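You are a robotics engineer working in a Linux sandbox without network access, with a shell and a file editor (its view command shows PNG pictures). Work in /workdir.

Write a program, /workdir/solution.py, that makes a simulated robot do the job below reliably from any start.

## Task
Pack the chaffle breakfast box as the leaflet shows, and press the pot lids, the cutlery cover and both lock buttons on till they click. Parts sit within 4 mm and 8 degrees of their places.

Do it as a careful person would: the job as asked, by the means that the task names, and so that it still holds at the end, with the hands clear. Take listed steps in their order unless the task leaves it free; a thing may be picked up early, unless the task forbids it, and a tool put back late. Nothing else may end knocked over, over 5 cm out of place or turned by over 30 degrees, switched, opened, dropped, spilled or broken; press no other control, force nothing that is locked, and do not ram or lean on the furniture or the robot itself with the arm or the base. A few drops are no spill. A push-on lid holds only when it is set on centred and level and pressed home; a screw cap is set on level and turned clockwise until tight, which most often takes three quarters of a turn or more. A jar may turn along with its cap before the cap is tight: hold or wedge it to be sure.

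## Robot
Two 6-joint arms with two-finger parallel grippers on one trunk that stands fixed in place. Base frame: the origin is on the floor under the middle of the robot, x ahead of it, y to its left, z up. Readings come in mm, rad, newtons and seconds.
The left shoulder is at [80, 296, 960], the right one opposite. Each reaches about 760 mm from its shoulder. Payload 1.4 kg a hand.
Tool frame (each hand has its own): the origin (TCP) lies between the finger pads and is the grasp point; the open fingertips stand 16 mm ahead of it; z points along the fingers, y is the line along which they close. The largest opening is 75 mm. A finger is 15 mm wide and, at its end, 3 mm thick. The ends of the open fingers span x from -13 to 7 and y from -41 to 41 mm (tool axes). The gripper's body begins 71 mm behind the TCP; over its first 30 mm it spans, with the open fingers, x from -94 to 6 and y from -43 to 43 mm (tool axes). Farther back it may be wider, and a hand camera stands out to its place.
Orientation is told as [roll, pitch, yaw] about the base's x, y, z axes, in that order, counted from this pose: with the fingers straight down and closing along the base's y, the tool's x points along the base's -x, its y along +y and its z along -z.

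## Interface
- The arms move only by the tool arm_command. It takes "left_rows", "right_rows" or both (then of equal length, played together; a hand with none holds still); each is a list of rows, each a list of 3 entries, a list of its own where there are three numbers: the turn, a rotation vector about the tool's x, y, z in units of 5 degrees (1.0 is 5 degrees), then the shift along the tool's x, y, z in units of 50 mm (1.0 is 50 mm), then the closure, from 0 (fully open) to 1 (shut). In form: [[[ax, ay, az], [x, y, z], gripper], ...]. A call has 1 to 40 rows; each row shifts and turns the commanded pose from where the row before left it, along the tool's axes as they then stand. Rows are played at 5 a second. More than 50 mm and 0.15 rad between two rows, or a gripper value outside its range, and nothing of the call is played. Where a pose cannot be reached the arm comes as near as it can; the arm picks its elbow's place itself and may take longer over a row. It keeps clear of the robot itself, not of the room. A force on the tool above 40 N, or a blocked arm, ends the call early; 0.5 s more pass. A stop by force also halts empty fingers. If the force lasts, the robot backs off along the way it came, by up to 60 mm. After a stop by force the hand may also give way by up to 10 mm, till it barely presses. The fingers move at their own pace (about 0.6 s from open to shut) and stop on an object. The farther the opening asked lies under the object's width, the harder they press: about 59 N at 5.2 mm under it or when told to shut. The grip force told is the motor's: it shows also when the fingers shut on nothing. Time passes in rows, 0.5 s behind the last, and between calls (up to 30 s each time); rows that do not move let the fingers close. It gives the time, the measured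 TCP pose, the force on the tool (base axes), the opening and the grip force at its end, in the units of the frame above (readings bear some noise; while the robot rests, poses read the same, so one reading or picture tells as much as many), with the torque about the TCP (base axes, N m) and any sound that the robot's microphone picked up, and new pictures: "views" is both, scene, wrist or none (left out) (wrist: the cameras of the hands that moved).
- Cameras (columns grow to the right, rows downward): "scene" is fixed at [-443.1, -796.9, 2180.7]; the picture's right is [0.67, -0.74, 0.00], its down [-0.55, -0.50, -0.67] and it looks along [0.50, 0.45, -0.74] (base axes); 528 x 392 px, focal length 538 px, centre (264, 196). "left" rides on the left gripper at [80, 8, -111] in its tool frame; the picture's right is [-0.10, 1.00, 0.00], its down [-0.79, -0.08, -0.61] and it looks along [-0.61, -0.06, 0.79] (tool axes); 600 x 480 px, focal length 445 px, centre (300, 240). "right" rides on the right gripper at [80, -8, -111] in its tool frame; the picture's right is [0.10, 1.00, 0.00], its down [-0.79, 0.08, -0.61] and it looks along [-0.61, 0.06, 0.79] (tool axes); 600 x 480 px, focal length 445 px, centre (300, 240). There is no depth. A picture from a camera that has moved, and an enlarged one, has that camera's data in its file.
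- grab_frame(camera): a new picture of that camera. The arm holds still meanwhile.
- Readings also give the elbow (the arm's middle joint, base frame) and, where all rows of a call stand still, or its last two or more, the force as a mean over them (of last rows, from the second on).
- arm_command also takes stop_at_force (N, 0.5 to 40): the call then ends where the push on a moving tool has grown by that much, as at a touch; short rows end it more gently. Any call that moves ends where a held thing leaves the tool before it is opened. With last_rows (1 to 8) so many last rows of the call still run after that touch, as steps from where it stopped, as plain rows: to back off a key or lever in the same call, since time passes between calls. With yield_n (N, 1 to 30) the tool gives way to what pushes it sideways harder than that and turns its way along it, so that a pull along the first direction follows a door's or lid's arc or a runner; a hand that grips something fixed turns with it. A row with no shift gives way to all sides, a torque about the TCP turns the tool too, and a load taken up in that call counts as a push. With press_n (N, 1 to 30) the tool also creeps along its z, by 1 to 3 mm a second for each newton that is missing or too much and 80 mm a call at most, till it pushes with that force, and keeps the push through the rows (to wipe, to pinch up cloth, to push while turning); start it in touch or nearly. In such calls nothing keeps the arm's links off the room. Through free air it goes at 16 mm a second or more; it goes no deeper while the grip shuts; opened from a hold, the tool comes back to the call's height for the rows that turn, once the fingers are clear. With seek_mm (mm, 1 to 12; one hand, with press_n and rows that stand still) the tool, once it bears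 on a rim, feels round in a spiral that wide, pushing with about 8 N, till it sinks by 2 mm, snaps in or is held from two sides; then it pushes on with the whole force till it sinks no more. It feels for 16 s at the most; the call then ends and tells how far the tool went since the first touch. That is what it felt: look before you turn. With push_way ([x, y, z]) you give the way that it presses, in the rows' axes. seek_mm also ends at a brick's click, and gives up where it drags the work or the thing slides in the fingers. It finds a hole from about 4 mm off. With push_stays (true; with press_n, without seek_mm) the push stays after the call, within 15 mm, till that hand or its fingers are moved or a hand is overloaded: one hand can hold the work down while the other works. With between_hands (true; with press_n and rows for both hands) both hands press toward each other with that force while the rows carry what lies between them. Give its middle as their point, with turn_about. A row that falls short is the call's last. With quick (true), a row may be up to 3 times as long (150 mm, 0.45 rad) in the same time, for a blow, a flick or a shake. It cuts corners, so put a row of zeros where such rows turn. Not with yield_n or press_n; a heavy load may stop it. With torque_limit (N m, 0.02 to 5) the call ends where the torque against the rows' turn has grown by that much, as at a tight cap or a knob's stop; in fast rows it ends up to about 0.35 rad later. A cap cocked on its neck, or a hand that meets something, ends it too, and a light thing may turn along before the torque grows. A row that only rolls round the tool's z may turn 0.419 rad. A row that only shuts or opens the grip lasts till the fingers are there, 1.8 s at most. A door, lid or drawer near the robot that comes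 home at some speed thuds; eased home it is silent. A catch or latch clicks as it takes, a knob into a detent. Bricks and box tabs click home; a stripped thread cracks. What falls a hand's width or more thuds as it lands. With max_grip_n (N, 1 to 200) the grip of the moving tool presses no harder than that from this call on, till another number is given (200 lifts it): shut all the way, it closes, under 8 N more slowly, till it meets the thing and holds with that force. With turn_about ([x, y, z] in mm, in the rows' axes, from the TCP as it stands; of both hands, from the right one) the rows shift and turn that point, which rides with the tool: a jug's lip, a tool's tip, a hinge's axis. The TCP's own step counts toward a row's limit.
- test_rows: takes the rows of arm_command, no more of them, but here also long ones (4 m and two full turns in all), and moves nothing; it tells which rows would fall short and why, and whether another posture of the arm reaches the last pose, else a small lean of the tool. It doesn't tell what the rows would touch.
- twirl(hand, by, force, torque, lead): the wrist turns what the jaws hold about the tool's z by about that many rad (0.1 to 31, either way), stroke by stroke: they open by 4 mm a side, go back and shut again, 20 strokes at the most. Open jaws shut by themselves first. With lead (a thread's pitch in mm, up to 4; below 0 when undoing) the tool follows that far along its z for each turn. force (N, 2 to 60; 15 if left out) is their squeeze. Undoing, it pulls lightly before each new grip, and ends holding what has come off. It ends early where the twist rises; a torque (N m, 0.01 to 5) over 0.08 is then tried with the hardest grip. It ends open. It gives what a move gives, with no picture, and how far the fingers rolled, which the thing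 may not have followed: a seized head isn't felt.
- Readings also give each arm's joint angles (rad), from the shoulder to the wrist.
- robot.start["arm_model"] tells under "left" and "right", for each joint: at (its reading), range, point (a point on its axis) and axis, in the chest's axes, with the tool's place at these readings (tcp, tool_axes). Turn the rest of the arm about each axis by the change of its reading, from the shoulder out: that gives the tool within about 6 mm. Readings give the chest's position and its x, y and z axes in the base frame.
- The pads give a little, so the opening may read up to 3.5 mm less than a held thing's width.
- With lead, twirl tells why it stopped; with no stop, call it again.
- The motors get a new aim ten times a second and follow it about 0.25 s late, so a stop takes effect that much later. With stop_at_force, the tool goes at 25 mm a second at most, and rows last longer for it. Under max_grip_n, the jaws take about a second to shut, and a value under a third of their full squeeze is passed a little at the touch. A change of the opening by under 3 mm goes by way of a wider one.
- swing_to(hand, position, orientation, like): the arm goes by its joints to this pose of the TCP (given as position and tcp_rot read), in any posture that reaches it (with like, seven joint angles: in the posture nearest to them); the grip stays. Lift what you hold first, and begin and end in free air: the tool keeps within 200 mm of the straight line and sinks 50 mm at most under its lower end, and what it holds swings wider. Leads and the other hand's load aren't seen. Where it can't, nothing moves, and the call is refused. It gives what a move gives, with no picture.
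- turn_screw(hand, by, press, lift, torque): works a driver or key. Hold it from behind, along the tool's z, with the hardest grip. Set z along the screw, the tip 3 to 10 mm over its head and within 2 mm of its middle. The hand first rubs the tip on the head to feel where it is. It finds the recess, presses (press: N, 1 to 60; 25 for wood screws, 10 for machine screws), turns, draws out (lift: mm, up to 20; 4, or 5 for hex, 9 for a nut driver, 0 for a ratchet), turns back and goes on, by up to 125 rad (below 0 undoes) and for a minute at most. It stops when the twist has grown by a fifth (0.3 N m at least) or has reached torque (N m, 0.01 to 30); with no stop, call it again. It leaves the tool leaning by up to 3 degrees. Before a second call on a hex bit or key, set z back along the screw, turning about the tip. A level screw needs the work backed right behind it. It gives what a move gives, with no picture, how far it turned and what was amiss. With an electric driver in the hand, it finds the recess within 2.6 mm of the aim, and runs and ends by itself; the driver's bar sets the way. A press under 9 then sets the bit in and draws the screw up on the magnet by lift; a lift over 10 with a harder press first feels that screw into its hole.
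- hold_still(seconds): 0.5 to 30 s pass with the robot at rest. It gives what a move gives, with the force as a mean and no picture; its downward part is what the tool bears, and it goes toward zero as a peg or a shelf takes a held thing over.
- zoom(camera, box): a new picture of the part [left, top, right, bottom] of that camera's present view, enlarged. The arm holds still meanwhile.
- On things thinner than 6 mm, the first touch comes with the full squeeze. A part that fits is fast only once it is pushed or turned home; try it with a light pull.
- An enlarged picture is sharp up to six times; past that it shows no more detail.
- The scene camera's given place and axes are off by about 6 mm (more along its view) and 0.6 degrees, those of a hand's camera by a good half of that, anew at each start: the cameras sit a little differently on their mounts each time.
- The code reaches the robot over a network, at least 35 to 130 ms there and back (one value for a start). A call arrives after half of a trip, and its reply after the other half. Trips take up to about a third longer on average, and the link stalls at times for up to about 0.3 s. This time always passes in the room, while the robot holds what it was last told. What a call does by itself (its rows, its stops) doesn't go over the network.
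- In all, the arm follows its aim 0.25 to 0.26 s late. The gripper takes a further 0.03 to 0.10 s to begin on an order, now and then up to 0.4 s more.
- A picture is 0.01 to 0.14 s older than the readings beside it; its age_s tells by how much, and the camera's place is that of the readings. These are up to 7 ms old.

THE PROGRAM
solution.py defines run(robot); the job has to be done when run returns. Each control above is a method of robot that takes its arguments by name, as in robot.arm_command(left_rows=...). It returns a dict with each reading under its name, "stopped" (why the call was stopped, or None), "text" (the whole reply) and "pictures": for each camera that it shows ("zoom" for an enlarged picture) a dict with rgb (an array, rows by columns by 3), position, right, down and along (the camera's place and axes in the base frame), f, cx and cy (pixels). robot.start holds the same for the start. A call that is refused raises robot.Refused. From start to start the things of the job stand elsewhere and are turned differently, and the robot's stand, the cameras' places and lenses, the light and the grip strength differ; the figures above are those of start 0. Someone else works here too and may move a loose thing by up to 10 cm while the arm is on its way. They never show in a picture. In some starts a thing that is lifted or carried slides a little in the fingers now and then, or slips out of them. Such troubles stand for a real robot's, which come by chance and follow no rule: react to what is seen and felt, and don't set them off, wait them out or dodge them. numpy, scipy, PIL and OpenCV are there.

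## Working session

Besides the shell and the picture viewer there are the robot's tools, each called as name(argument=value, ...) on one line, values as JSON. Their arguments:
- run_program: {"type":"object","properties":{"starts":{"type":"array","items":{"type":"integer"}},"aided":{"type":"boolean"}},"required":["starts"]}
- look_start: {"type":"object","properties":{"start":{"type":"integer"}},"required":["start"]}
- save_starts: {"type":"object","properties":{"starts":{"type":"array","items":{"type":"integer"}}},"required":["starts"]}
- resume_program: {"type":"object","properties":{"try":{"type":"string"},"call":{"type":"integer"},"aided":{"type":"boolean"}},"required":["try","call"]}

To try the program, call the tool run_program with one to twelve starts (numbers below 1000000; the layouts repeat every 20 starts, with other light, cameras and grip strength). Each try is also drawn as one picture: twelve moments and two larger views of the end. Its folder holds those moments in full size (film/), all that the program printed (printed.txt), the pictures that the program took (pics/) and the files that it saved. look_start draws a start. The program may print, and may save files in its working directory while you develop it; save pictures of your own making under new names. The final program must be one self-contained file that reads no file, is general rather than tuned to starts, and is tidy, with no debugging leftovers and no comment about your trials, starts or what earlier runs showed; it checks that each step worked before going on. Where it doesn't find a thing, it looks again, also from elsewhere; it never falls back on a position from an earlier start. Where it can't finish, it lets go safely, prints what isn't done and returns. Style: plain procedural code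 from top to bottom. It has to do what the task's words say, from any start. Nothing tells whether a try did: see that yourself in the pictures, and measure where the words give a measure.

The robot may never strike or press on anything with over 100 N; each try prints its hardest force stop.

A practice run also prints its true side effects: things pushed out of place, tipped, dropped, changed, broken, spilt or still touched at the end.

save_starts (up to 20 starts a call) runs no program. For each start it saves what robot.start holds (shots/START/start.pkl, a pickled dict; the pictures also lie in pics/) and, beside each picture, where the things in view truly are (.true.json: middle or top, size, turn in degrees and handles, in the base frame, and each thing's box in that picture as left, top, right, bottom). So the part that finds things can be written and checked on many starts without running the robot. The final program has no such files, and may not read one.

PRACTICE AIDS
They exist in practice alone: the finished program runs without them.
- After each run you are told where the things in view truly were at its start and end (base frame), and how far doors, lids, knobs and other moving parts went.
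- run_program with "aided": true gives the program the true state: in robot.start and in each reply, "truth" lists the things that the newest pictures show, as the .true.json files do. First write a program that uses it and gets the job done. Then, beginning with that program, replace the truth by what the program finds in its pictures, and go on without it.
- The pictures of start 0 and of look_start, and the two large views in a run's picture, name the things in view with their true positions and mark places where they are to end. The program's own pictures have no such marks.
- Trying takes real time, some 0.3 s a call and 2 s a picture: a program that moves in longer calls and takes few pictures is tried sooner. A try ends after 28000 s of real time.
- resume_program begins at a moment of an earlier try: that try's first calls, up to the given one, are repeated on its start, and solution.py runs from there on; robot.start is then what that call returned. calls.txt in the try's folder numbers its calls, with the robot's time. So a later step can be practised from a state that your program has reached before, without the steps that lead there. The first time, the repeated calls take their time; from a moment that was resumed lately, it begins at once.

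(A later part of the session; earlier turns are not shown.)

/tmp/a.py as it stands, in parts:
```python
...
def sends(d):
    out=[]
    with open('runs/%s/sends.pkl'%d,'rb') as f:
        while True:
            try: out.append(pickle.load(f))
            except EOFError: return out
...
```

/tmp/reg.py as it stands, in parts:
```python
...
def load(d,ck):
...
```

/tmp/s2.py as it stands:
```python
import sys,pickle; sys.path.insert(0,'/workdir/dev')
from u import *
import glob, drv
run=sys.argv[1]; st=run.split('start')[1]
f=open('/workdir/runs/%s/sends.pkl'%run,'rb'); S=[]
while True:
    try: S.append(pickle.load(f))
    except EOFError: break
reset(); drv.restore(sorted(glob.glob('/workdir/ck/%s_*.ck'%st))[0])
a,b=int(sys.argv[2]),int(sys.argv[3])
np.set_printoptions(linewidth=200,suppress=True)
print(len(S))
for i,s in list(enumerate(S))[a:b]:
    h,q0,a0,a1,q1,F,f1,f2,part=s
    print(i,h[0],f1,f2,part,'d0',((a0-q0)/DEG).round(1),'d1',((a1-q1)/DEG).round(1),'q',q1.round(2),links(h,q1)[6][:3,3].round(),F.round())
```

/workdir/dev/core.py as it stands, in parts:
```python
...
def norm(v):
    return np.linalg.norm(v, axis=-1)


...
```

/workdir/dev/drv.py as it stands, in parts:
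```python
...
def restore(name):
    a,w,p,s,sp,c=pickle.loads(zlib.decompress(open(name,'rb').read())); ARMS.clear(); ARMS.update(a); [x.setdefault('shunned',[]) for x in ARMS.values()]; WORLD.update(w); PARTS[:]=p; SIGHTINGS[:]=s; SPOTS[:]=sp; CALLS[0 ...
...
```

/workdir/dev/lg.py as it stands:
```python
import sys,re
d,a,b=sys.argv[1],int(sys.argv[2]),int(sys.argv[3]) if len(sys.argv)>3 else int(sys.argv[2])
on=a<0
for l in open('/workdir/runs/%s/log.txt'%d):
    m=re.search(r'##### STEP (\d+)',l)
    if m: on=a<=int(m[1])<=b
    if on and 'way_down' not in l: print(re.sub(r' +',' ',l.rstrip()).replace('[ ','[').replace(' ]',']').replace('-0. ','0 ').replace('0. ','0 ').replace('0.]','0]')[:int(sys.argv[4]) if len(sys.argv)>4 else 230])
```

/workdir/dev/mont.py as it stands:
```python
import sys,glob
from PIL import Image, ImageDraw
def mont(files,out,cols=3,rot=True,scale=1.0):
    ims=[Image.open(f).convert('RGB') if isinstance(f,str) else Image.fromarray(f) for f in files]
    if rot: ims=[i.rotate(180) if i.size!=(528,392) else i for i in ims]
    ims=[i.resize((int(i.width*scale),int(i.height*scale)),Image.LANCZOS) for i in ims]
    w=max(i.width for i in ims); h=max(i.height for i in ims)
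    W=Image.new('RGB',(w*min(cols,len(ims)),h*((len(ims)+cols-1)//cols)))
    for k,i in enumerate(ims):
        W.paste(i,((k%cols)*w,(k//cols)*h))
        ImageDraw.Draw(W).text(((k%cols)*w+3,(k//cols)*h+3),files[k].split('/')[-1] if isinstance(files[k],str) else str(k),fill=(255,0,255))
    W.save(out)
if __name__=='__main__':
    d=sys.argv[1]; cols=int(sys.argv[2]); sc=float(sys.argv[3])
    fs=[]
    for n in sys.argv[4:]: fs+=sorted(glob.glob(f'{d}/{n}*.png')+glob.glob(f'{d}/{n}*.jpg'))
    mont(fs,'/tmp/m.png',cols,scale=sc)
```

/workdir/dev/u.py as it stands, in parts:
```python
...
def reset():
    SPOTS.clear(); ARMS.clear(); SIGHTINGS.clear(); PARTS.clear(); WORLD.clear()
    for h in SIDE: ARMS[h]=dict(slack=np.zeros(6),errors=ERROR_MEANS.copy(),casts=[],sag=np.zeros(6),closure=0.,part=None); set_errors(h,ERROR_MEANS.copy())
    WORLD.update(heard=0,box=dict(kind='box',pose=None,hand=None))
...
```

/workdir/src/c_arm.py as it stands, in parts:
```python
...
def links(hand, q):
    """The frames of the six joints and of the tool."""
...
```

```bash
cd /workdir; python3 /tmp/s2.py 035_start58 80 130 | cut -c1-230; python3 dev/dm.py 035_start58:51,52; cat dev/dm.py
```

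```text
740
80 l slide g pot lid d0 [ 0.   0.5 -1.1  0.8 -0.2  0.2] d1 [ 0.1 -0.6 -0.2  0.3  0.   0.1] q [ 0.94  1.09  0.85  1.18  1.5  -1.9 ] [ 392. -105.  806.] [-0.  0. -1.]
81 l travel set_down pot lid d0 [ 0.1 -0.6 -0.2  0.3  0.   0.1] d1 [-0.1 -0.   1.3 -0.9  0.1  0.3] q [0.1  0.82 1.34 0.93 1.59 0.95] [491. 223. 813.] [ 0. -1.  1.]
82 l slide g pot lid d0 [-0.1 -0.   1.3 -0.9  0.1  0.3] d1 [-0.1  0.2  0.6 -0.5  0.   0.2] q [0.1  0.88 1.42 0.78 1.6  0.95] [487. 224. 767.] [ 0. -0.  1.]
83 l slide g pot lid d0 [-0.1  0.2  0.6 -0.5  0.   0.2] d1 [-0.1  0.3  0.9 -0.9 -0.1  0.3] q [0.1  0.89 1.43 0.77 1.59 0.95] [488. 224. 762.] [ 6. -2.  0.]
84 l slide g pot lid d0 [-0.1  0.3  0.9 -0.9 -0.1  0.3] d1 [ 0.  -0.5  0.5 -0.3  0.1  0.3] q [0.1  0.89 1.43 0.76 1.59 0.95] [488. 224. 762.] [ 1.  0. -0.]
85 l grip let_go pot lid d0 [ 0.  -0.5  0.5 -0.3  0.1  0.3] d1 [ 0.  -0.4  0.1  0.   0.1  0.3] q [0.1  0.89 1.44 0.76 1.59 0.95] [487. 224. 761.] [ 2. -0. -0.]
86 l slide g None d0 [ 0.  -0.4  0.1  0.   0.1  0.3] d1 [ 0.  -0.4 -0.2  0.4 -0.   0.1] q [0.1  0.82 1.39 0.87 1.59 0.95] [488. 224. 802.] [ 6.  0. -2.]
87 r grip grab None d0 [-0.2 -0.2  0.4 -0.4 -0.3  0. ] d1 [-0.2 -0.2  0.4 -0.5  0.   0.1] q [-0.55  0.08  1.84  1.1   1.57  0.07] [ 301. -442.  954.] [-1.  0. -0.]
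88 r travel look_from None d0 [-0.2 -0.2  0.4 -0.5  0.   0.1] d1 [ 0.1  0.1  0.3 -0.5  0.3 -0.1] q [ 0.83  0.66  1.65  0.83  1.58 -0.56] [330. -45. 808.] [-5. -5.  1.]
89 r slide g None d0 [ 0.1  0.1  0.3 -0.5  0.3 -0.1] d1 [ 0.1  0.4  0.  -0.1  0.2  0.2] q [ 0.84  0.73  1.69  0.72  1.58 -0.55] [327. -44. 773.] [0. 0. 1.]
90 r slide g None d0 [ 0.1  0.4  0.  -0.1  0.2  0.2] d1 [ 0.  -0.   0.  -0.2  0.1 -0. ] q [ 0.84  0.73  1.68  0.73  1.58 -0.55] [329. -43. 775.] [-1. -2.  1.]
91 r slide g None d0 [ 0.  -0.   0.  -0.2  0.1 -0. ] d1 [-0.   0.1 -0.1 -0.   0.1 -0. ] q [ 0.84  0.73  1.69  0.72  1.58 -0.55] [328. -45. 773.] [ 0.  1. -0.]
92 r slide g None d0 [-0.   0.1 -0.1 -0.   0.1 -0. ] d1 [-0.2  0.7 -0.3  0.   0.1 -0. ] q [ 0.84  0.76  1.7   0.68  1.58 -0.55] [328. -43. 759.] [-2. -3.  2.]
93 r slide g None d0 [-0.2  0.7 -0.3  0.   0.1 -0. ] d1 [-0.1  0.6 -0.6  0.4  0.1  0. ] q [ 0.84  0.76  1.7   0.68  1.58 -0.55] [328. -43. 760.] [-2. -2. -1.]
94 r grip grab None d0 [-0.1  0.6 -0.6  0.4  0.1  0. ] d1 [-0.   0.4 -0.1 -0.1  0.1  0.2] q [ 0.84  0.77  1.69  0.69  1.58 -0.55] [328. -43. 760.] [-1. -0.  0.]
95 r slide g pot lid d0 [-0.   0.4 -0.1 -0.1  0.1  0.2] d1 [ 0.2 -0.5  0.2 -0.2  0.1 -0. ] q [ 0.84  0.67  1.64  0.84  1.58 -0.55] [330. -44. 806.] [ 0.  1. -2.]
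96 r travel set_down pot lid d0 [ 0.2 -0.5  0.2 -0.2  0.1 -0. ] d1 [-0.  -0.2  0.1 -0.4  0.3 -0. ] q [ 0.42  0.11  2.5   0.5   1.6  -1.72] [ 305. -246.  806.] [1. 1. 0.]
97 r slide g pot lid d0 [-0.  -0.2  0.1 -0.4  0.3 -0. ] d1 [-0.1  0.2  0.2 -0.3  0.1 -0.2] q [ 0.42  0.27  2.55  0.28  1.61 -1.73] [ 307. -247.  765.] [-2.  1.  1.]
98 r slide g pot lid d0 [ 0.1 -0.1  0.1 -0.1 -0.  -0.1] d1 [-0.1 -0.3 -0.1  0.1 -0.1 -0.3] q [ 0.42  0.21  2.53  0.36  1.61 -1.72] [ 307. -246.  780.] [ 1. -0. -2.]
99 r travel set_down pot lid d0 [-0.1 -0.3 -0.1  0.1 -0.1 -0.3] d1 [-0.   0.2 -0.4  0.5 -0.1  0.5] q [ 0.39  0.23  2.35  0.55  1.61 -0.96] [ 302. -246.  805.] [-2.  0.  0.]
100 r slide g pot lid d0 [-0.   0.2 -0.4  0.5 -0.1  0.5] d1 [-0.2  0.2 -0.1 -0.1 -0.2  0.1] q [ 0.39  0.38  2.38  0.39  1.6  -0.95] [ 300. -248.  763.] [-2. -1.  0.]
101 r slide g pot lid d0 [-0.2  0.2 -0.1 -0.1 -0.2  0.1] d1 [-0.4 -0.4 -0.  -0.  -0.2 -0. ] q [ 0.39  0.37  2.37  0.4   1.6  -0.95] [ 304. -245.  766.] [ 3.  0. -4.]
102 r slide g pot lid d0 [-0.4 -0.4 -0.  -0.  -0.2 -0. ] d1 [-0.2 -0.1  0.3 -0.2  0.  -0.2] q [ 0.39  0.37  2.38  0.39  1.6  -0.95] [ 303. -246.  764.] [ 1.  0. -1.]
103 r slide g pot lid d0 [-0.2 -0.1  0.3 -0.2  0.  -0.2] d1 [-0.3  0.5  0.  -0.2 -0.1 -0.4] q [ 0.39  0.4   2.39  0.36  1.6  -0.95] [ 301. -247.  757.] [-2. -0.  6.]
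104 r slide g pot lid d0 [-0.3  0.5  0.  -0.2 -0.1 -0.4] d1 [-0.   0.3 -0.1 -0.  -0.  -0.1] q [ 0.39  0.4   2.38  0.36  1.6  -0.95] [ 303. -247.  758.] [ 1.  1. -1.]
105 r grip let_go pot lid d0 [-0.   0.3 -0.1 -0.  -0.  -0.1] d1 [-0.1  0.3 -0.1  0.2 -0.1 -0.2] q [ 0.39  0.4   2.38  0.36  1.6  -0.95] [ 304. -247.  758.] [0. 0. 1.]
106 r slide g None d0 [-0.1  0.3 -0.1  0.2 -0.1 -0.2] d1 [-0.2 -0.5 -0.1  0.4 -0.  -0.2] q [ 0.39  0.26  2.34  0.54  1.6  -0.95] [ 305. -246.  798.] [-0. -1. -1.]
107 r grip grab None d0 [-0.2 -0.5 -0.1  0.4 -0.  -0.2] d1 [-0.1 -0.6 -0.   0.1  0.  -0.1] q [ 0.38  0.26  2.34  0.54  1.6  -0.96] [ 304. -247.  798.] [ 0. -0. -1.]
108 r travel look_from None d0 [-0.1 -0.6 -0.   0.1  0.  -0.1] d1 [ 0.   0.3 -0.5  0.1  0.1  0.3] q [0.41 0.38 2.12 0.25 1.62 0.23] [ 398. -151.  809.] [-2. -2.  0.]
109 r slide g None d0 [ 0.   0.3 -0.5  0.1  0.1  0.3] d1 [-0.1  0.4 -0.2  0.3  0.1  0. ] q [0.42 0.46 2.15 0.14 1.62 0.26] [ 398. -147.  780.] [-1. -1.  1.]
110 r slide g None d0 [-0.1  0.4 -0.2  0.3  0.1  0. ] d1 [ 0.1  0.2 -0.2  0.1  0.2 -0.1] q [0.42 0.46 2.13 0.16 1.62 0.25] [ 400. -148.  782.] [ 2.  1. -0.]
111 r slide g None d0 [ 0.1  0.2 -0.2  0.1  0.2 -0.1] d1 [-0.1  0.1  0.4 -0.3  0.2 -0.1] q [0.42 0.5  2.14 0.11 1.62 0.25] [ 400. -148.  769.] [ 0. -0.  1.]
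112 r slide g None d0 [-0.1  0.1  0.4 -0.3  0.2 -0.1] d1 [ 0.   0.4  0.3 -0.4  0.1  0.1] q [0.42 0.52 2.15 0.09 1.62 0.25] [ 400. -148.  763.] [-2. -1.  4.]
113 r slide g None d0 [ 0.   0.4  0.3 -0.4  0.1  0.1] d1 [-0.   0.   0.2 -0.6  0.1 -0. ] q [0.42 0.52 2.15 0.09 1.62 0.25] [ 400. -147.  763.] [1. 0. 1.]
114 r grip grab None d0 [-0.   0.   0.2 -0.6  0.1 -0. ] d1 [ 0.1 -0.   0.3 -0.5  0.1  0.2] q [0.42 0.52 2.15 0.09 1.62 0.25] [ 400. -148.  763.] [0. 0. 0.]
115 r slide g button d0 [ 0.1 -0.   0.3 -0.5  0.1  0.2] d1 [-0.1 -0.4 -0.1 -0.1 -0.1 -0.1] q [0.42 0.39 2.1  0.27 1.63 0.25] [ 400. -148.  809.] [ 0.  0. -2.]
116 r travel set_down button d0 [-0.1 -0.4 -0.1 -0.1 -0.1 -0.1] d1 [-0.3  0.4 -0.5  0.2 -0.4 -0.5] q [ 0.11  0.45  2.01  0.3   1.5  -0.09] [ 449. -248.  811.] [-1. -1. -0.]
117 r slide g button d0 [-0.3  0.4 -0.5  0.2 -0.4 -0.5] d1 [-0.2  0.3  0.3 -0.6 -0.5 -0.5] q [ 0.11  0.56  2.06  0.14  1.5  -0.1 ] [ 448. -250.  768.] [-1.  0.  0.]
118 r slide g button d0 [-0.2  0.3  0.3 -0.6 -0.5 -0.5] d1 [-0.2  0.8 -0.1 -0.3 -0.2 -0.3] q [ 0.11  0.57  2.07  0.1   1.49 -0.1 ] [ 448. -249.  763.] [-5.  0.  5.]
119 r slide g button d0 [-0.2  0.8 -0.1 -0.3 -0.2 -0.3] d1 [-0.2  0.7 -0.3 -0.   0.  -0. ] q [ 0.11  0.56  2.06  0.11  1.5  -0.1 ] [ 450. -249.  765.] [-3. -0.  0.]
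120 r grip let_go button d0 [-0.2  0.7 -0.3 -0.   0.  -0. ] d1 [-0.2  0.4 -0.2  0.1  0.  -0.1] q [ 0.11  0.57  2.06  0.11  1.5  -0.1 ] [ 450. -249.  764.] [-0.  0.  1.]
121 r slide g None d0 [-0.2  0.4 -0.2  0.1  0.  -0.1] d1 [-0.2 -0.3 -0.7  0.6 -0.1 -0.2] q [ 0.11  0.46  2.03  0.25  1.5  -0.1 ] [ 450. -249.  804.] [ 0.  0. -1.]
122 r grip grab None d0 [-0.2 -0.3 -0.7  0.6 -0.1 -0.2] d1 [-0.2 -0.3 -0.5  0.5 -0.1 -0.2] q [ 0.11  0.46  2.03  0.25  1.5  -0.1 ] [ 450. -249.  805.] [ 0. -1. -0.]
123 r travel look_from None d0 [-0.2 -0.3 -0.5  0.5 -0.1 -0.2] d1 [ 0.1  0.4 -0.4  0.2  0.1 -0.4] q [ 0.67  0.92  0.9   1.04  1.66 -0.68] [494. -14. 882.] [-2. -2. -1.]
124 r travel grab None d0 [ 0.1  0.4 -0.4  0.2  0.1 -0.4] d1 [ 0.2 -0.3  1.  -0.4 -0.1 -0.2] q [ 0.72  1.04  0.83  1.31  1.63 -0.75] [438. -28. 847.] [-4. -4.  1.]
125 r slide g None d0 [ 0.2 -0.3  1.  -0.4 -0.1 -0.2] d1 [ 0.2  0.1  0.2 -0.  -0.2 -0.3] q [ 0.72  1.05  0.89  1.23  1.63 -0.75] [436. -28. 825.] [1. 1. 1.]
126 r slide g None d0 [ 0.2  0.1  0.2 -0.  -0.2 -0.3] d1 [ 0.2 -0.7  0.6 -0.1 -0.1 -0.1] q [ 0.72  1.05  0.88  1.25  1.63 -0.75] [437. -27. 829.] [-0. -0. -1.]
127 r slide g None d0 [ 0.2 -0.7  0.6 -0.1 -0.1 -0.1] d1 [ 0.2 -0.6  0.7 -0.3 -0.1  0. ] q [ 0.72  1.05  0.89  1.24  1.63 -0.75] [437. -27. 827.] [2. 1. 0.]
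128 r slide g None d0 [ 0.2 -0.6  0.7 -0.3 -0.1  0. ] d1 [ 0.   0.3  0.5 -0.3 -0.1 -0.2] q [ 0.72  1.06  0.93  1.19  1.64 -0.74] [435. -26. 812.] [-1. -1.  1.]
129 r slide g None d0 [ 0.   0.3  0.5 -0.3 -0.1 -0.2] d1 [-0.   0.3  0.3 -0.1 -0.2 -0.1] q [ 0.72  1.07  0.95  1.15  1.64 -0.74] [435. -27. 800.] [ 0. -1.  2.]
import sys,cv2,numpy as np
ims=[]
for a in sys.argv[1:]:
    d,ns=a.split(':')
    for n in ns.split(','):
        im=cv2.imread('/workdir/runs/%s/dbg/%03d.jpg'%(d,int(n)))
        if im is None: print('none',d,n); continue
        im=cv2.resize(im,(480,384),interpolation=cv2.INTER_AREA); cv2.putText(im,d[-6:]+':'+n,(4,16),0,0.55,(0,255,255),2); ims.append(im)
c=3 if len(ims)!=4 else 2
while len(ims)%c: ims.append(0*ims[0])
cv2.imwrite('/tmp/m.png',np.vstack([np.hstack(ims[i:i+c]) for i in range(0,len(ims),c)]))
```

```bash
cd /workdir; python3 dev/dm.py 035_start58:51,52,53; cp /tmp/m.png /tmp/m1.png
```

```text
(no output)
```

View /tmp/m1.png

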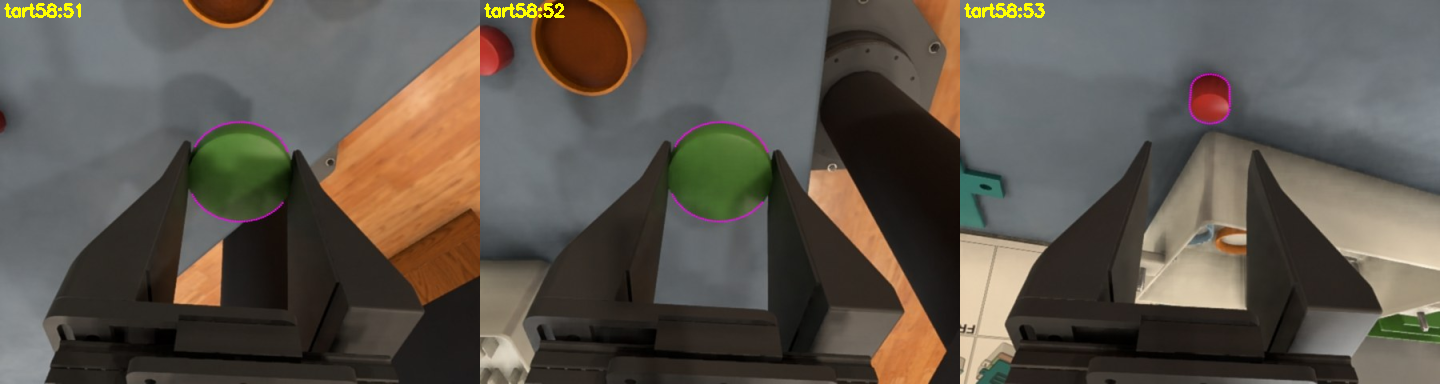

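```bash
cd /workdir; python3 dev/lg.py 035_start54 5 5 170 | tail -32; python3 dev/lg.py 035_start67 15 16 170 | head -60
```

```text
 594.1 c364 p86 grab left ice pack [531. 419. 766.] mark 11.41 which 0 span 24 lean26 roll0 at [0 0 54.] slant [0 0 0]
 604.1 c367 p87 observe ice pack s0.94 d[1.4 -0.9 -0.1 0 0 -0] warp [0 0.1 -0.2 0 0 -0]
 610.2 c373 p87 lower -> [7.9 0] left 1.39 F [0 0 1.] xy [1.8 1.1]
 613.8 c377 p87 grab -> opening 23.30
 615.3 c379 p88 set_down left ice pack [484. -28. 743.] drop 23.02 lean26 roll0
 627.0 c383 p90 observe box s0.81 d[0.6 0.5 0 0 0 -0] ice pack s0.92 d[-0.9 -0.2 0.4 0.4 0.1 0.1] warp [0.7 -0.2 0.6 0 0.1 0.1]
 634.1 c390 p90 settle -> [0.3 0 -1.]
 639.5 c396 p90 lower -> [56. 51. 44. 37. 30 23.] left 22.57 F [-4. 4. -0] xy [-1.1 0.9]
 642.6 c398 p90 settle -> [-2. 0.8 -1.5]
 649.7 c403 p92 observe box s0.78 d[0 -0.4 0 0 0 0.2] ice pack s0.87 d[-5.1 0.4 -1. 0 0 0.1] warp [0.3 0 -0.1 0 0.1 -0]
 649.7 c403 p92 seat_error -> ice pack [1. 4.8 -1.] 0.12
 649.7 c403 p92 seat_error -> ice pack [1. 4.8 -1.] 0.12
 649.7 c403 p92 shove [0 -4.8 0] 2
 661.1 c410 p92 lower -> [-3] left -0.30 F [2. 2. 2.] xy [1. -0.1]
 672.8 c419 p94 observe box s0.84 d[-0.4 0.4 0.1 0.1 0.1 -0] ice pack s0.79 d[-3.4 1.1 0.4 0.1 0 0.1] warp [0 0.1 0.6 -0.3 -0.1 0]
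 672.8 c419 p94 seat_error -> ice pack [1.7 5.4 -0.8] 0.08
 672.8 c419 p94 seat_error -> ice pack [1.7 5.4 -0.8] 0.08
 672.8 c419 p94 shove [0 -5.5 0] 4
 679.7 c425 p94 lower -> [-3] left -0.68 F [2. 1. 2.] xy [-0.8 0.3]
 688.2 c433 p96 observe box s0.82 d[0.1 0.4 0 0 0 -0] ice pack s0.75 d[-2.3 0.5 0.2 0 0 -0.1] warp [-0.2 0.2 0.4 -0.2 0 0.1]
 688.2 c433 p96 seat_error -> ice pack [1.8 5.2 -0.7] 0.04
 688.2 c433 p96 seat_error -> ice pack [1.8 5.2 -0.7] 0.04
 688.2 c433 p96 shove [0 -5.2 0] 6
 693.8 c437 p96 lower -> [-3] left -1.01 F [0 1. 5.] xy [0 -1.1]
 702.3 c445 p98 observe box s0.80 d[-0.3 -0.3 0 0 0 -0] ice pack s0.78 d[-2.2 -0.2 0.1 0 0 0.1] warp [0 0.2 0.3 -0.1 -0.1 -0]
 702.3 c445 p98 seat_error -> ice pack [1.9 4.5 -0.7] 0.12
 702.3 c445 p98 seat_error -> ice pack [1.9 4.5 -0.7] 0.12
 702.3 c445 p98 shove [0 -4.5 0] 9
 708.8 c450 p98 lower -> [-3] left -0.28 F [-2. -2. 2.] xy [-0.1 0.2]
 717.8 c458 p100 observe box s0.77 d[0.4 -0.3 0 0 0 0] ice pack s0.77 d[-1.1 -0.1 -0.1 0 0 -0.1] warp [0 -0.4 -0.5 -0.1 -0.1 0]
 717.8 c458 p100 seat_error -> ice pack [2.1 3.7 -0.8] 0.09
 720.7 c459 p100 === CHECKPOINT step 6 call 459 cpu 90 rss 321 07:39
 965.6 c657 p136 ##### STEP 15 button
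 965.6 c657 p136 grab right button [401. -142. 747.] mark 14.40 which 0 span 20 lean41 roll0 at [-8. 0 18.] slant [0 0 0]
 970.3 c660 p137 observe button snan d[0.3 -1.7 -0.1 0 0 -0.2] warp [-0.3 0 -0.2 0 0 0]
 970.3 c660 p137 recover !!! the button is not where it was [16.3, 34.8]
 970.3 c660 p137 look_for button
 980.7 c670 p142 search -> button 0.04 (array([428., -128., 814.]), array([0., 0., 1.]))
1036.2 c702 p158 search -> button 0.84 (array([400., -142., 747.]), array([-0., -0., 1.]))
1036.2 c702 p158 look_for -> [400 -142. 747.] [0 0 1.]
1036.2 c702 p158 seat_error -> button [-19.7 -266.4 -66.3] 0.11
1036.2 c702 p158 grab right button [400 -142. 747.] mark 14.81 which 0 span 20 lean19 roll0 at [-4. 0 19.] slant [0 0 0]
1044.2 c705 p159 observe button snan d[-0.2 0.6 0 0 0 0.1] warp [0.1 0 -0.1 0 0 0]
1048.4 c708 p159 lower -> [0] left 0.56 F [1. 0 -1.] xy [-1.1 0.8]
1052.5 c712 p159 grab -> opening 18.80
1054.6 c714 p160 set_down right button [419. 125. 806.] drop 0.00 lean19 roll0
1064.6 c719 p162 observe box s0.80 d[0.6 0.4 0 0 0 0] button s0.94 d[0 0.2 -0.8 0.6 -0.2 -0] warp [-0.1 0.4 -0.8 0.1 0 0.1]
1072.0 c726 p162 settle -> [-0.6 -0.5 0.3]
1074.6 c729 p162 lower -> [9. 4. -3.5] left 1.21 F [2. 0 4.] xy [-0.3 1.4]
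1074.6 c729 p162 press right
1076.4 c731 p162 TEXT heard: snap
1079.5 c732 p162 press -> 1 [0 0.2 0.5]
1082.9 c735 p162 === CHECKPOINT step 16 call 735 cpu 146 rss 392 07:47
1082.9 c735 p162 ##### STEP 16 button
1082.9 c735 p162 grab left button [530 335. 747.] mark 15.08 which 0 span 20 lean31 roll0 at [7. 0 19.] slant [0 0 0]
1087.2 c738 p163 observe button s0.67 d[0.9 0.1 -0.3 0 0 0.1] warp [-0.5 0 -0.7 0 0 -0]
1087.2 c738 p163 recover !!! the button is not where it was [36.2, 24.0]
1087.2 c738 p163 look_for button
1102.3 c749 p168 search -> button 0.87 (array([528., 336., 747.]), array([0., 0., 1.]))
1102.3 c749 p168 look_for -> [528. 336. 747.] [0 0 1.]
1102.3 c749 p168 seat_error -> button [94.9 458.7 -66.3] 1.83
1102.3 c749 p168 grab left button [528. 336. 747.] mark 14.89 which 0 span 20 lean26 roll0 at [7. 0 17.] slant [0 0 0]
1107.7 c752 p169 observe button s0.82 d[1.9 -0.2 -0.3 0 0 -0.4] warp [-0.4 0.1 -0.7 0 0 -0]
1112.2 c756 p169 lower -> [7.3 0] left -0.55 F [-5. 1. 5.] xy [-1.4 0.2]
1114.0 c758 p169 grab -> opening 18.70
1115.5 c760 p170 set_down left button [433. -122. 806.] drop 0.00 lean26 roll0
1128.4 c764 p172 in_hand True slid [-1.4 -0.4 -1.2 0 4.5 0.2]
1128.4 c764 p172 observe box s0.76 d[-0.2 -0.7 0 0 -0.1 -0.1] button s0.92 d[-0.1 0.6 -0.2 0.1 0.1 -0.1] warp [0.2 0.2 0.1 -0.2 0 0.1]
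1137.2 c772 p172 lower -> [9. 4. -3.5] left 1.02 F [0 0 4.] xy [-0.1 -0.4]
1137.2 c772 p172 press left
1139.0 c774 p172 TEXT heard: snap
1140.8 c775 p172 TEXT heard: pop
1141.9 c775 p172 press -> 1 [0 -1. 2.5]
1145.6 c778 p172 === CHECKPOINT step 17 call 778 cpu 154 rss 392 07:49
```

```bash
cd /workdir; cat src/i_observing.py
```

```text
# ---------------------------------------------------------------- close looks

def follow(part, pose):
    """Gives a part a new pose; what sits on it goes along."""
    for rider in PARTS:
        if rider.get('on') is part:
            follow(rider, pose @ inverse(part['pose']) @ rider['pose'])
    part['pose'] = pose


def update_held():
    for hand, arm in ARMS.items():
        if arm['part']:
            arm['part']['pose'] = tool_pose(hand) @ arm['part']['grasp']


def around(part, without=()):
    """The solids of the other parts that may hide it."""
    return solids_of(near(centre_of(part), [p for p in PARTS if p['pose'] is not None and not any(p is w for w in (part, *without))], 200))


def resting(part, mm=2., degrees=2., loose=0.4):
    """The prior for a part that stands on something; loose is how far its height and lean may differ."""
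    if part.get('on') and part['on']['kind'] == 'stand':
        return prior_at(part['pose'], np.zeros(3), part['pose'], mm, 0.8, loose, 6, loose / 2, 0.8)
    return prior_at(part['pose'], KINDS[part['kind']]['middle'], np.eye(4), mm, mm, loose, loose / 2, loose / 2, degrees)


def gripped(part, mm=1.5, degrees=1.5):
    """The prior for a part between the fingers."""
    return prior_at(part['pose'], inverse(part['grasp'])[:3, 3], tool_pose(part['hand']), mm, 0.8, mm, 1.2, degrees, 1.2)


def bearers(base):
    """A part and what it sits on, with their priors, from the bottom up; one that has been packed starts from its seat."""
    if base is None:
        return []
    if base.get('done'):
        follow(base, base['on']['pose'] @ base['seat'])
    spreads = {'box': (1.5, 0.6, 0.2), 'stand': (1.5, 2, 0.1), 'lid': (0.7, 0.4, 0.3)}.get(base['kind'], (1.5, 2))
    return bearers(base.get('on')) + [(base, resting(base, *spreads))]


def seen_as(part):
    """The shape by which a part is best seen, and the solids that may hide it. The stand's dividers and the box's lid count with it."""
    these = [rider for rider in riders(part) if part['kind'] == 'stand' or rider['kind'] == 'lid' and rider.get('done')]
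    return with_riders(part, these), around(part, these + [top for rider in these for top in riders(rider)])


def fit_part(part, views, prior, reaches=(10, 7, 5, 3, 2, 2), start=None):
    shape, others = seen_as(part)
    return track(shape, part['pose'] if start is None else start, views, prior, reaches, others, part['pose'])


def fit_widely(part, views, prior, pose):
    """Fits a part that is expected at a pose, from several starts if the first fit is poor."""
    shape, others = seen_as(part)
    enough, gain = (0.68, 0.12) if part['kind'] == 'box' else (0.82, 0.08)
    best = first = track(shape, pose, views, prior, (10, 7, 5, 3, 2, 2), others)
    for move in np.kron(np.eye(6)[[3, 1, 0, 5][('divider' not in part['kind']):]], [[1], [-1]]) * [3 + 0.06 * shape['size'][0], 4, 0, 0.17, 0, 0.06]:
        if best[2] > enough or first[3] <= 25:
            break
        fit = track(shape, pose @ screw(move), views, prior, (13, 9, 6, 4, 2, 2), others, pose)
        if fit[2] > max(best[2], first[2] + gain, 0.5) and fit[3] > 0.6 * first[3]:
            best = fit
    return best


def observe(views, things):
    """Corrects the poses of parts by what the hands see from where they stand.

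    Each part comes with its prior, which holds it to the one before it if it sits on that.
    Returns for each hand what leads from its computed pose to its true one, and for each part
    the share of its outline that was found (not a number where too little of it is in sight to tell).
    """
    update_held()
    n, hands, supports, move = 6 * len(things), list(SIDE), [], np.eye(4)
    H = block_diag(np.zeros((n, n)), *[np.linalg.inv(spread_at(tool_pose(h), 0.8, 0.2)) for h in hands])
    g, floor = np.zeros(n + 12), np.linalg.inv(weights(0.15, 0.15, 0.15, 0.1, 0.1, 0.1))
    for k, (part, prior) in enumerate(things):
        local, own, borne = adjoint(inverse(part['pose'])), np.eye(6, n + 12, 6 * k), k > 0 and part.get('on') is things[k - 1][0]
        J = own - local @ adjoint(part['on']['pose']) @ np.eye(6, n + 12, 6 * k - 6) if borne else own
        H, move = H + J.T @ prior @ J, move if borne else np.eye(4)
        pose, _, support, count, evidence = fit_widely(part, views, prior, move @ part['pose'])
        supports.append(support if count > 25 else np.nan)
        if support > 0.35:
            move, offset = pose @ inverse(part['pose']), unscrew(inverse(part['pose']) @ pose)
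            for view, information, pull in evidence:
                J = own + sum(sign * local @ np.eye(6, n + 12, n + 6 * hands.index(h)) for h, sign in ((part['hand'], 1), (view['hand'], -1)) if h)
                term = np.linalg.solve(np.eye(6) + information @ floor, np.c_[information, pull + information @ offset])
                H, g = H + J.T @ term[:, :6] @ J, g + J.T @ term[:, 6]
    steps = np.linalg.solve(H, g).reshape(-1, 6)
    for (part, _), pose in zip(things, [part['pose'] @ screw(step) for (part, _), step in zip(things, steps)]):
        follow(part, pose)
        if part['hand']:
            part['grasp'] = inverse(tool_pose(part['hand'])) @ pose
    tools = {h: tool_pose(h) for h in hands}
    return {h: tools[h] @ screw(adjoint(inverse(tools[h])) @ step) @ inverse(tools[h]) for h, step in zip(hands, steps[-2:])}, supports


def riders(part):
    return [other for other in PARTS if other.get('on') is part and other['pose'] is not None]


def with_riders(part, these=None):
    """The shape of a part together with all that sits on it, or with these of its riders."""
    shape = dict(KINDS[part['kind']])
    for rider in riders(part) if these is None else these:
        M, more = inverse(part['pose']) @ rider['pose'], with_riders(rider)
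        shape.update(outlines=shape['outlines'] + [(apply(M, corners), colour) for corners, colour in more['outlines']],
                     solids=shape['solids'] + moved(M, more['solids']), colour=shape['colour'] + '+' + more['colour'],
                     **{key: np.vstack([shape[key], apply(M, more[key])]) for key in ('hull', 'cloud')})
    return shape


def lowest(part):
    return lowest(part['on']) if part.get('on') else part


def find_again(part, views, reach=20):
    """Finds a part that has been pushed by about so far, with what sits on it; tells whether it did."""
    shape, middle = with_riders(part), centre_of(part)
    others = solids_of([p for p in near(middle, standing([part]), 200) if lowest(p) is not part and lowest(part) is not p])
    x, y, yaw = (RANDOM.normal(size=(50 * reach, 3)) * [reach, reach, 0.35] * RANDOM.choice([0.3, 1], (50 * reach, 3))).T
    poses = shift(middle[0] + x, middle[1] + y, middle[2]) @ about(2, yaw) @ shift(*-middle) @ part['pose']
    spread = adjoint(inverse(part['pose']) @ shift(*middle))[:, [0, 1, 5]] * [5, 5, 0.07]
    hunted = hunt(shape, poses, views, [hunting_maps(view, shape, others) for view in views], spread, rounds=4)[0]
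    fits = []
    for pose in [*hunted[:12:4], *poses[np.argsort(np.hypot(x, y) + 60 * abs(yaw))[:600:50]]]:
        prior = prior_at(pose, shape['middle'], np.eye(4), 12, 12, 0.2, 0.05, 0.05, 12)
        fits.append(track(shape, pose, views, prior, (18, 12, 8, 5, 3, 2, 2), others))
        if fits[-1][2] > 0.7 and fits[-1][3] > 40:
            break
    pose, _, support, count, _ = max(fits, key=lambda fit: fit[2] * min(fit[3], 40))
    found = support > (0.42 if part['kind'] == 'stand' else 0.55) and count > 25
    if found:
        follow(part, pose)
    return found


def find_in_hand(part, views, enough=0.7):
    """Whether a part is seen between the fingers; finds it there if it has slid or turned."""
    update_held()
    shape, tool = KINDS[part['kind']], tool_pose(part['hand'])
    loose = prior_at(part['pose'], inverse(part['grasp'])[:3, 3], tool, 12, 1.2, 12, 2, 20, 2)
    unmoved, best = fit_part(part, views, gripped(part)), fit_part(part, views, loose, (16, 12, 8, 5, 3, 2, 2))
    if max(unmoved[2], best[2]) < enough:
        moves = RANDOM.normal(size=(1200, 6)) * [9, 0.5, 9, 0.02, 0.3, 0.02] * RANDOM.choice([0.4, 1, 2], (1200, 1))
        starts, spread = tool @ screw(moves) @ part['grasp'], adjoint(inverse(part['grasp'])) * [4, 0.5, 4, 0.02, 0.1, 0.02]
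        hunted = hunt(shape, starts, views, [hunting_maps(view, shape) for view in views], spread)[0]
        for start in [*hunted[:9:3], *starts[abs(moves[:, 4]) < 0.25][:10 * len(views)]]:
            best = max(best, fit_part(part, views, loose, (16, 12, 8, 5, 3, 2, 2), start), key=lambda fit: fit[2] * min(fit[3], 40))
            if best[2] > enough + 0.05:
                break
    if best[2] > max(unmoved[2] + (0.04 if len(views) > 1 else 0.2), 0.48):
        part['grasp'] = inverse(tool) @ best[0]
    return max(unmoved[2], best[2]) > 0.48


def watch(hand, points, busy, hiding):
    """A picture of points from beside the other arm, which takes the given joint angles meanwhile; none if it cannot be had."""
    maps, other, middle = relief(), OTHER[hand], points.mean(0)
    q = np.vstack([true_joints(hand), camera_choices(hand, middle, (200, 450), maps)])
    for angles in busy:
        q = q[arm_gap(hand, q, angles) > 38]
    if not len(q):
        return []
    seen, rays = in_sight(hand, q, points)
    across = norm(np.cross(unit(rays.mean(1)), unit(middle - (tool_pose(other) @ mount(other))[:3, 3])))
    sideways = abs(unit(rays.mean(1)) @ tool_pose(other)[:3, 1])
    marks = 0.7 * across + 0.5 * sideways - norm(rays.mean(1)) / 400 - 0.15 * effort(hand, q) + 0.2 * (effort(hand, q) == 0)
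    some = np.argsort(-marks - 3 * seen.mean(1) + RANDOM.normal(size=len(q)) * 0.3 * (effort(hand, q) > 0))[:60]
    solids = hiding + arm_solids(other, links(other, true_joints(other)), ARMS[other]['opening'])
    shown = [(seen[k] & ~hidden(points, points[0] - rays[k, 0], solids)).mean() for k in some]
    q = q[some[np.argsort(-marks[some] - 3 * np.array(shown))]]
    if effort(hand, q[0]) == 0:
        return [take(hand)]
    try:
        return [look_from(hand, q, maps)]
    except Setback:
        return []


def table_corners():
    return [f(np.argwhere(WORLD['table']), 0) + ORIGIN for f in (np.min, np.max)]


def look_ahead(hand, part, tool, maps):
    """A picture of a part, not too flat, from a pose that differs no more than need be from that of a tool."""
    moves = RANDOM.normal(size=(900, 6)) * [40, 40, 25, 0.25, 0.25, 0.25] * np.linspace(0, 1.8, 900)[:, None]
    turns = screw(moves * [0, 0, 0, 1, 1, 1])
    q = solve_joints(hand, shift(*(tool[:3, 3] + moves[:, :3]).T) @ turns @ shift(*-tool[:3, 3]) @ tool)
    good = np.flatnonzero(joint_room(hand, q) > 0.004)
    good = good[(headroom(hand, q[good], maps) > 3.9) & (body_gap(hand, q[good]) > 0)]
    if not len(good):
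        return take(hand)
    points = apply(part['pose'], KINDS[part['kind']]['cloud']) + [0, 0, 1]
    seen, rays = in_sight(hand, q[good], points)
    marks = 1.5 * np.minimum(-unit(rays.mean(1))[:, 2], 0.45) - norm(moves[good] / [400, 400, 400, 2.5, 2.5, 2.5])
    some, others = np.argsort(-marks - np.minimum(seen.mean(1), 0.75))[:150:3], around(part)
    shown = np.array([(seen[k] & ~hidden(points, points[0] - rays[k, 0], others)).mean() for k in some])
    return look_from(hand, q[good[some[np.argsort(-marks[some] - np.minimum(shown, 0.75))]]], maps)


def over_box(point, margin=0):
    return (abs(apply(inverse(WORLD['box']['pose']), [point])[0, :2]) < np.array([111, 83]) + margin).all()


def fit_anyhow(shape, pose, views, others):
    """Fits a part that is free to lean; of the poses that leave it alike, the most upright is taken."""
    middle = apply(pose, [shape['middle']])[0]
    prior = prior_at(pose, shape['middle'], np.eye(4), 10, 10, 10, 12, 12, 12)
    poses = track(shape, pose, best_views(views, middle, 6), prior, (14, 10, 7, 5, 3, 2, 2), solids_of(near(middle, others)))[0] @ shape['alike']
    return poses[poses[:, 2, 2].round(3).argmax()]


def find_anyhow(name, views, low, high):
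    """Poses that a part may have if it leans or lies on other things."""
    shape, others = KINDS[name], standing()
    maps = [hunting_maps(view, shape, solids_of([p for p in others if KINDS[p['kind']]['colour'] == shape['colour']])) for view in views]
    points, shown, seen = RANDOM.uniform([*low, TABLE + 5], [*high, TABLE + 100], (80000, 3)), 0, 1
    for view, (colour, free) in zip(views, maps):
        u = pixels(view, apply(inverse(view['pose']), points)) + 1
        shown, seen = shown + lookup(free, u) * lookup(colour, u), seen + lookup(free, u)
    points = points[np.argsort(-shown / seen)[:int(shape['size'][0] * 3)]]
    points = points[RANDOM.integers(len(points), size=6000)] + RANDOM.normal(size=(6000, 3)) * 0.08 * shape['size'][0] * [1, 1, 0.3]
    leans = RANDOM.normal(size=(6000, 6)) * [0, 0, 0, 1, 1, 0] * RANDOM.choice([0.1, 0.6], (6000, 1))
    poses = screw(leans) @ about(2, RANDOM.uniform(0, 2 * np.pi, 6000)) @ shape['rests'][RANDOM.integers(len(shape['rests']), size=6000)]
    poses = shift(*(points - apply(poses, [shape['middle']])[:, 0]).T) @ poses
    spread = adjoint(shift(*shape['middle'])) * [6, 6, 6, 0.15, 0.15, 0.15]
    return [fit_anyhow(shape, hunt(shape, some, views, maps, spread, 7, 8)[0][0], views, others) for some in np.split(poses, 6)]


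def search(name, views, low, high, guesses):
    """The credit and the pose of a part that may be on a stretch of the table, in a seat of the box, or near one of some poses."""
    shape, box = KINDS[name], WORLD['box']
    pose, _, support, count, _ = fit_part(box, best_views(views, centre_of(box)), resting(box, 3, 2, 0.2))
    if support > 0.6 and count > 150:
        follow(box, pose)
    others, seats = standing(), [box['pose'] @ seat for kind, on, seat in STEPS if kind == name and on == 'box']
    poses = [fit_flat(shape, seat, best_views(views, seat[:3, 3]), near(seat[:3, 3], others))[0] for seat in seats]
    best = likeliest(shape, poses + [pose for pose in find(name, views, low, high) if not over_box(pose[:3, 3])], views, others)
    if best[0] < 0.8:
        poses = find_anyhow(name, views, low, high) + guesses + [fit_anyhow(shape, pose, views, others) for pose in guesses]
        loose = likeliest(shape, poses, views, others)
        best = loose if loose[0] > best[0] + 0.04 else best
    return best


def look_closer(name, pose, views):
    """Close pictures of a part, from ways that differ from those of the views so far."""
    points, maps, more = apply(pose, KINDS[name]['cloud']) + [0, 0, 1], relief(extra=moved(pose, KINDS[name]['solids'])), []
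    middle, others = points.mean(0), solids_of(near(pose[:3, 3], standing(), 200))
    hands = sorted([hand for hand in SIDE if not ARMS[hand]['part']], key=lambda hand: norm(middle - shoulder(hand)))
    for hand in hands[:1] * 2 + hands[-1:]:
        q = camera_choices(hand, middle, (210, 380), maps)
        if len(q):
            seen, rays = in_sight(hand, q, points)
            ways = [unit(middle - view['pose'][:3, 3]) for view in best_views(views + more, middle, 4)] + [np.array([0, 0, 1.])]
            marks = norm(unit(rays.mean(1))[:, None] - ways).min(1) - 0.5 * unit(rays.mean(1))[:, 2] - norm(rays.mean(1)) / 500
            some = np.argsort(-marks - 3 * seen.mean(1))[:60]
            shown = np.array([(seen[k] & ~hidden(points, points[0] - rays[k, 0], others)).mean() for k in some])
            with contextlib.suppress(Setback):
                more.append(look_from(hand, q[some[np.argsort(-marks[some] - shown)]], maps))
    return more


def surroundings(part):
    return [np.clip(centre_of(part)[:2] + way, *table_corners()) for way in (-140, 140)]


def check_around(part):
    """Looks whether the things around a part still stand where they did."""
    views = survey(*surroundings(part))
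    for other in near(centre_of(part), standing(), 280):
        if not other.get('on') and other['kind'] not in ('rack', 'board'):
            support, count = fit_widely(other, best_views(views, centre_of(other)) or views, resting(other), other['pose'])[2:4]
            other['lost'] = support < 0.4 and count > 40


def refit_riders(part, views):
    """Fits what sits loosely on a part, each by itself, and notes which are not there any more."""
    for rider in [rider for rider in riders(part) if not rider.get('done')]:
        pose, _, support, count, _ = fit_widely(rider, views, resting(rider, 3, 3, 1), rider['pose'])
        rider['lost'] = support < 0.5 and count > 25
        if support > 0.5:
            follow(rider, pose)


def look_for_bearer(part):
    """Finds a part that bears others, and tells of those whether they are still on it."""
    for _ in range(3):
        views = best_views(survey(*surroundings(part), 3), centre_of(part), 4)
        if views and (find_again(part, views, 15) or find_again(part, views, 70) or fit_part(part, views, resting(part))[2] > 0.55):
            return refit_riders(part, views)
    if part['kind'] != 'stand':
        raise Setback(f'the {part["kind"]} is not to be seen')


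def look_for(part):
    """Finds a part that is not where it was: first nearby, then all over the table. What is doubtful is looked at closer."""
    name, stretches = part['kind'], [(*table_corners(), 2)] * 2
    if name in ('box', 'stand') or riders(part):
        return look_for_bearer(part)
    guesses = [] if part['pose'] is None else [part['pose']]
    for low, high, times in [(*surroundings(part), 3)] + stretches if guesses else stretches:
        part['pose'], views = None, survey(low, high, times)
        mark, pose = search(name, views, low - 40, high + 40, guesses)
        if 0.3 < mark < 0.75:
            views += look_closer(name, pose, views)
            mark, pose = search(name, views, pose[:2, 3] - 90, pose[:2, 3] + 90, guesses + [pose])
        if mark > 0.5:
            part.update(pose=pose, found=True)
            stands = [p for p in near(centre_of(part), standing(), 70) if p['kind'] == 'stand' and 'divider' in name and pose[2, 2] > 0.9]
            part['on'] = WORLD['box'] if over_box(centre_of(part)) else stands[0] if stands else None
            return None
    raise Setback(f'the {name} is not to be seen')
```

```bash
cd /workdir; grep -h -o "heard: [a-z ,]*" runs/0[23]*_start*/log.txt | sort | uniq -c; grep -n "heard:.*pop" runs/*/log.txt | cut -c1-150
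```

```text
      1 heard: pop
    170 heard: snap
      3 heard: thud
      3 heard: thud, thud
runs/035_start67/log.txt:282:1140.8 c775 p172   TEXT heard: pop
```

```bash
cd /workdir; python3 - <<'E'
import sys,pickle; sys.path.insert(0,'/workdir/dev')
from u import *
import glob, drv
np.set_printoptions(linewidth=200,suppress=True)
import os
for run in sorted(glob.glob('runs/03[035]_start*')):
    st=run.split('start')[1]
    f=open(run+'/sends.pkl','rb'); S=[]
    while True:
        try: S.append(pickle.load(f))
        except EOFError: break
    reset(); drv.restore(sorted(glob.glob('/workdir/ck/%s_*.ck'%st))[0])
    out=[]
    for i,s in enumerate(S):
        h,q0,a0,a1,q1,F,f1,f2,part=s
        if f1=='press' and part and S[i+1][6]!='press':
            n=S[i+1]; p0=links(h,q1)[6][:3,3]; p1=links(h,n[4])[6][:3,3]
            out.append('%s %s dz%.1f dxy%.1f F%s'%(h[0],part[:6],p1[2]-p0[2],norm((p1-p0)[:2]),n[5].round()[2]))
    print(run[5:],' | '.join(out))
E
python3 dev/dm.py 035_start67:171,173,176,177; ls runs/035_start67/film
```

```text
030_start30 r pot li dz2.0 dxy2.7 F1.0 | r button dz3.0 dxy0.8 F-3.0 | r button dz3.9 dxy0.8 F-2.0
030_start34 r button dz1.5 dxy1.1 F-3.0 | r button dz1.2 dxy2.0 F-2.0
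030_start35 r pot li dz1.5 dxy1.0 F1.0 | r button dz4.3 dxy1.3 F-3.0 | r button dz5.1 dxy1.4 F-2.0
030_start53 r button dz2.5 dxy2.6 F-1.0 | r button dz0.7 dxy1.3 F-1.0 | r cover dz0.9 dxy0.9 F-2.0
030_start57 r button dz1.4 dxy1.9 F-5.0 | r button dz5.6 dxy2.7 F-0.0
030_start72 
030_start79 r button dz2.0 dxy2.8 F-2.0 | r button dz1.2 dxy1.7 F-4.0
030_start86 r button dz2.3 dxy0.7 F-3.0 | r button dz2.5 dxy1.3 F-4.0
033_start40 r button dz5.6 dxy2.9 F-1.0 | r button dz9.1 dxy3.9 F-3.0
033_start42 r button dz7.1 dxy1.6 F-0.0 | r button dz9.2 dxy2.4 F-2.0
033_start44 l button dz3.5 dxy2.4 F-3.0 | l button dz4.3 dxy0.5 F-1.0 | r button dz2.3 dxy0.2 F-4.0
033_start47 
033_start51 r button dz4.4 dxy3.7 F-2.0 | r button dz3.0 dxy2.2 F-2.0
033_start63 r button dz5.6 dxy1.7 F-3.0 | r button dz9.4 dxy2.5 F-2.0 | r cover dz2.0 dxy0.6 F-3.0
033_start65 r button dz4.1 dxy1.9 F-2.0 | r button dz3.0 dxy1.0 F-4.0
033_start92 l button dz1.8 dxy0.9 F0.0 | l button dz2.6 dxy1.0 F-2.0 | l cover dz1.8 dxy0.7 F-3.0
035_start112 l button dz1.6 dxy0.4 F-1.0 | l button dz1.7 dxy0.8 F-1.0 | l cover dz1.9 dxy2.8 F-1.0
035_start54 r button dz1.5 dxy1.7 F-0.0 | r button dz0.7 dxy2.4 F-4.0
035_start58 r button dz3.4 dxy4.7 F-2.0 | r button dz2.4 dxy1.6 F-4.0
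035_start62 r button dz3.1 dxy1.8 F-2.0 | r button dz2.6 dxy0.4 F-4.0
035_start64 l button dz3.4 dxy3.1 F-4.0 | l button dz4.5 dxy1.4 F-1.0
035_start67 r button dz3.8 dxy1.3 F0.0 | l button dz5.1 dxy3.2 F-0.0 | r cover dz5.0 dxy2.1 F-0.0
035_start85 r button dz6.9 dxy3.9 F0.0 | r button dz3.9 dxy1.5 F-2.0
035_start99 r button dz3.7 dxy1.9 F1.0 | r button dz3.1 dxy1.2 F2.0
00_0s.png
01_44s.png
02_90s.png
03_165s.png
04_234s.png
05_332s.png
06_455s.png
07_633s.png
08_822s.png
09_1015s.png
10_1189s.png
11_1339s.png
```

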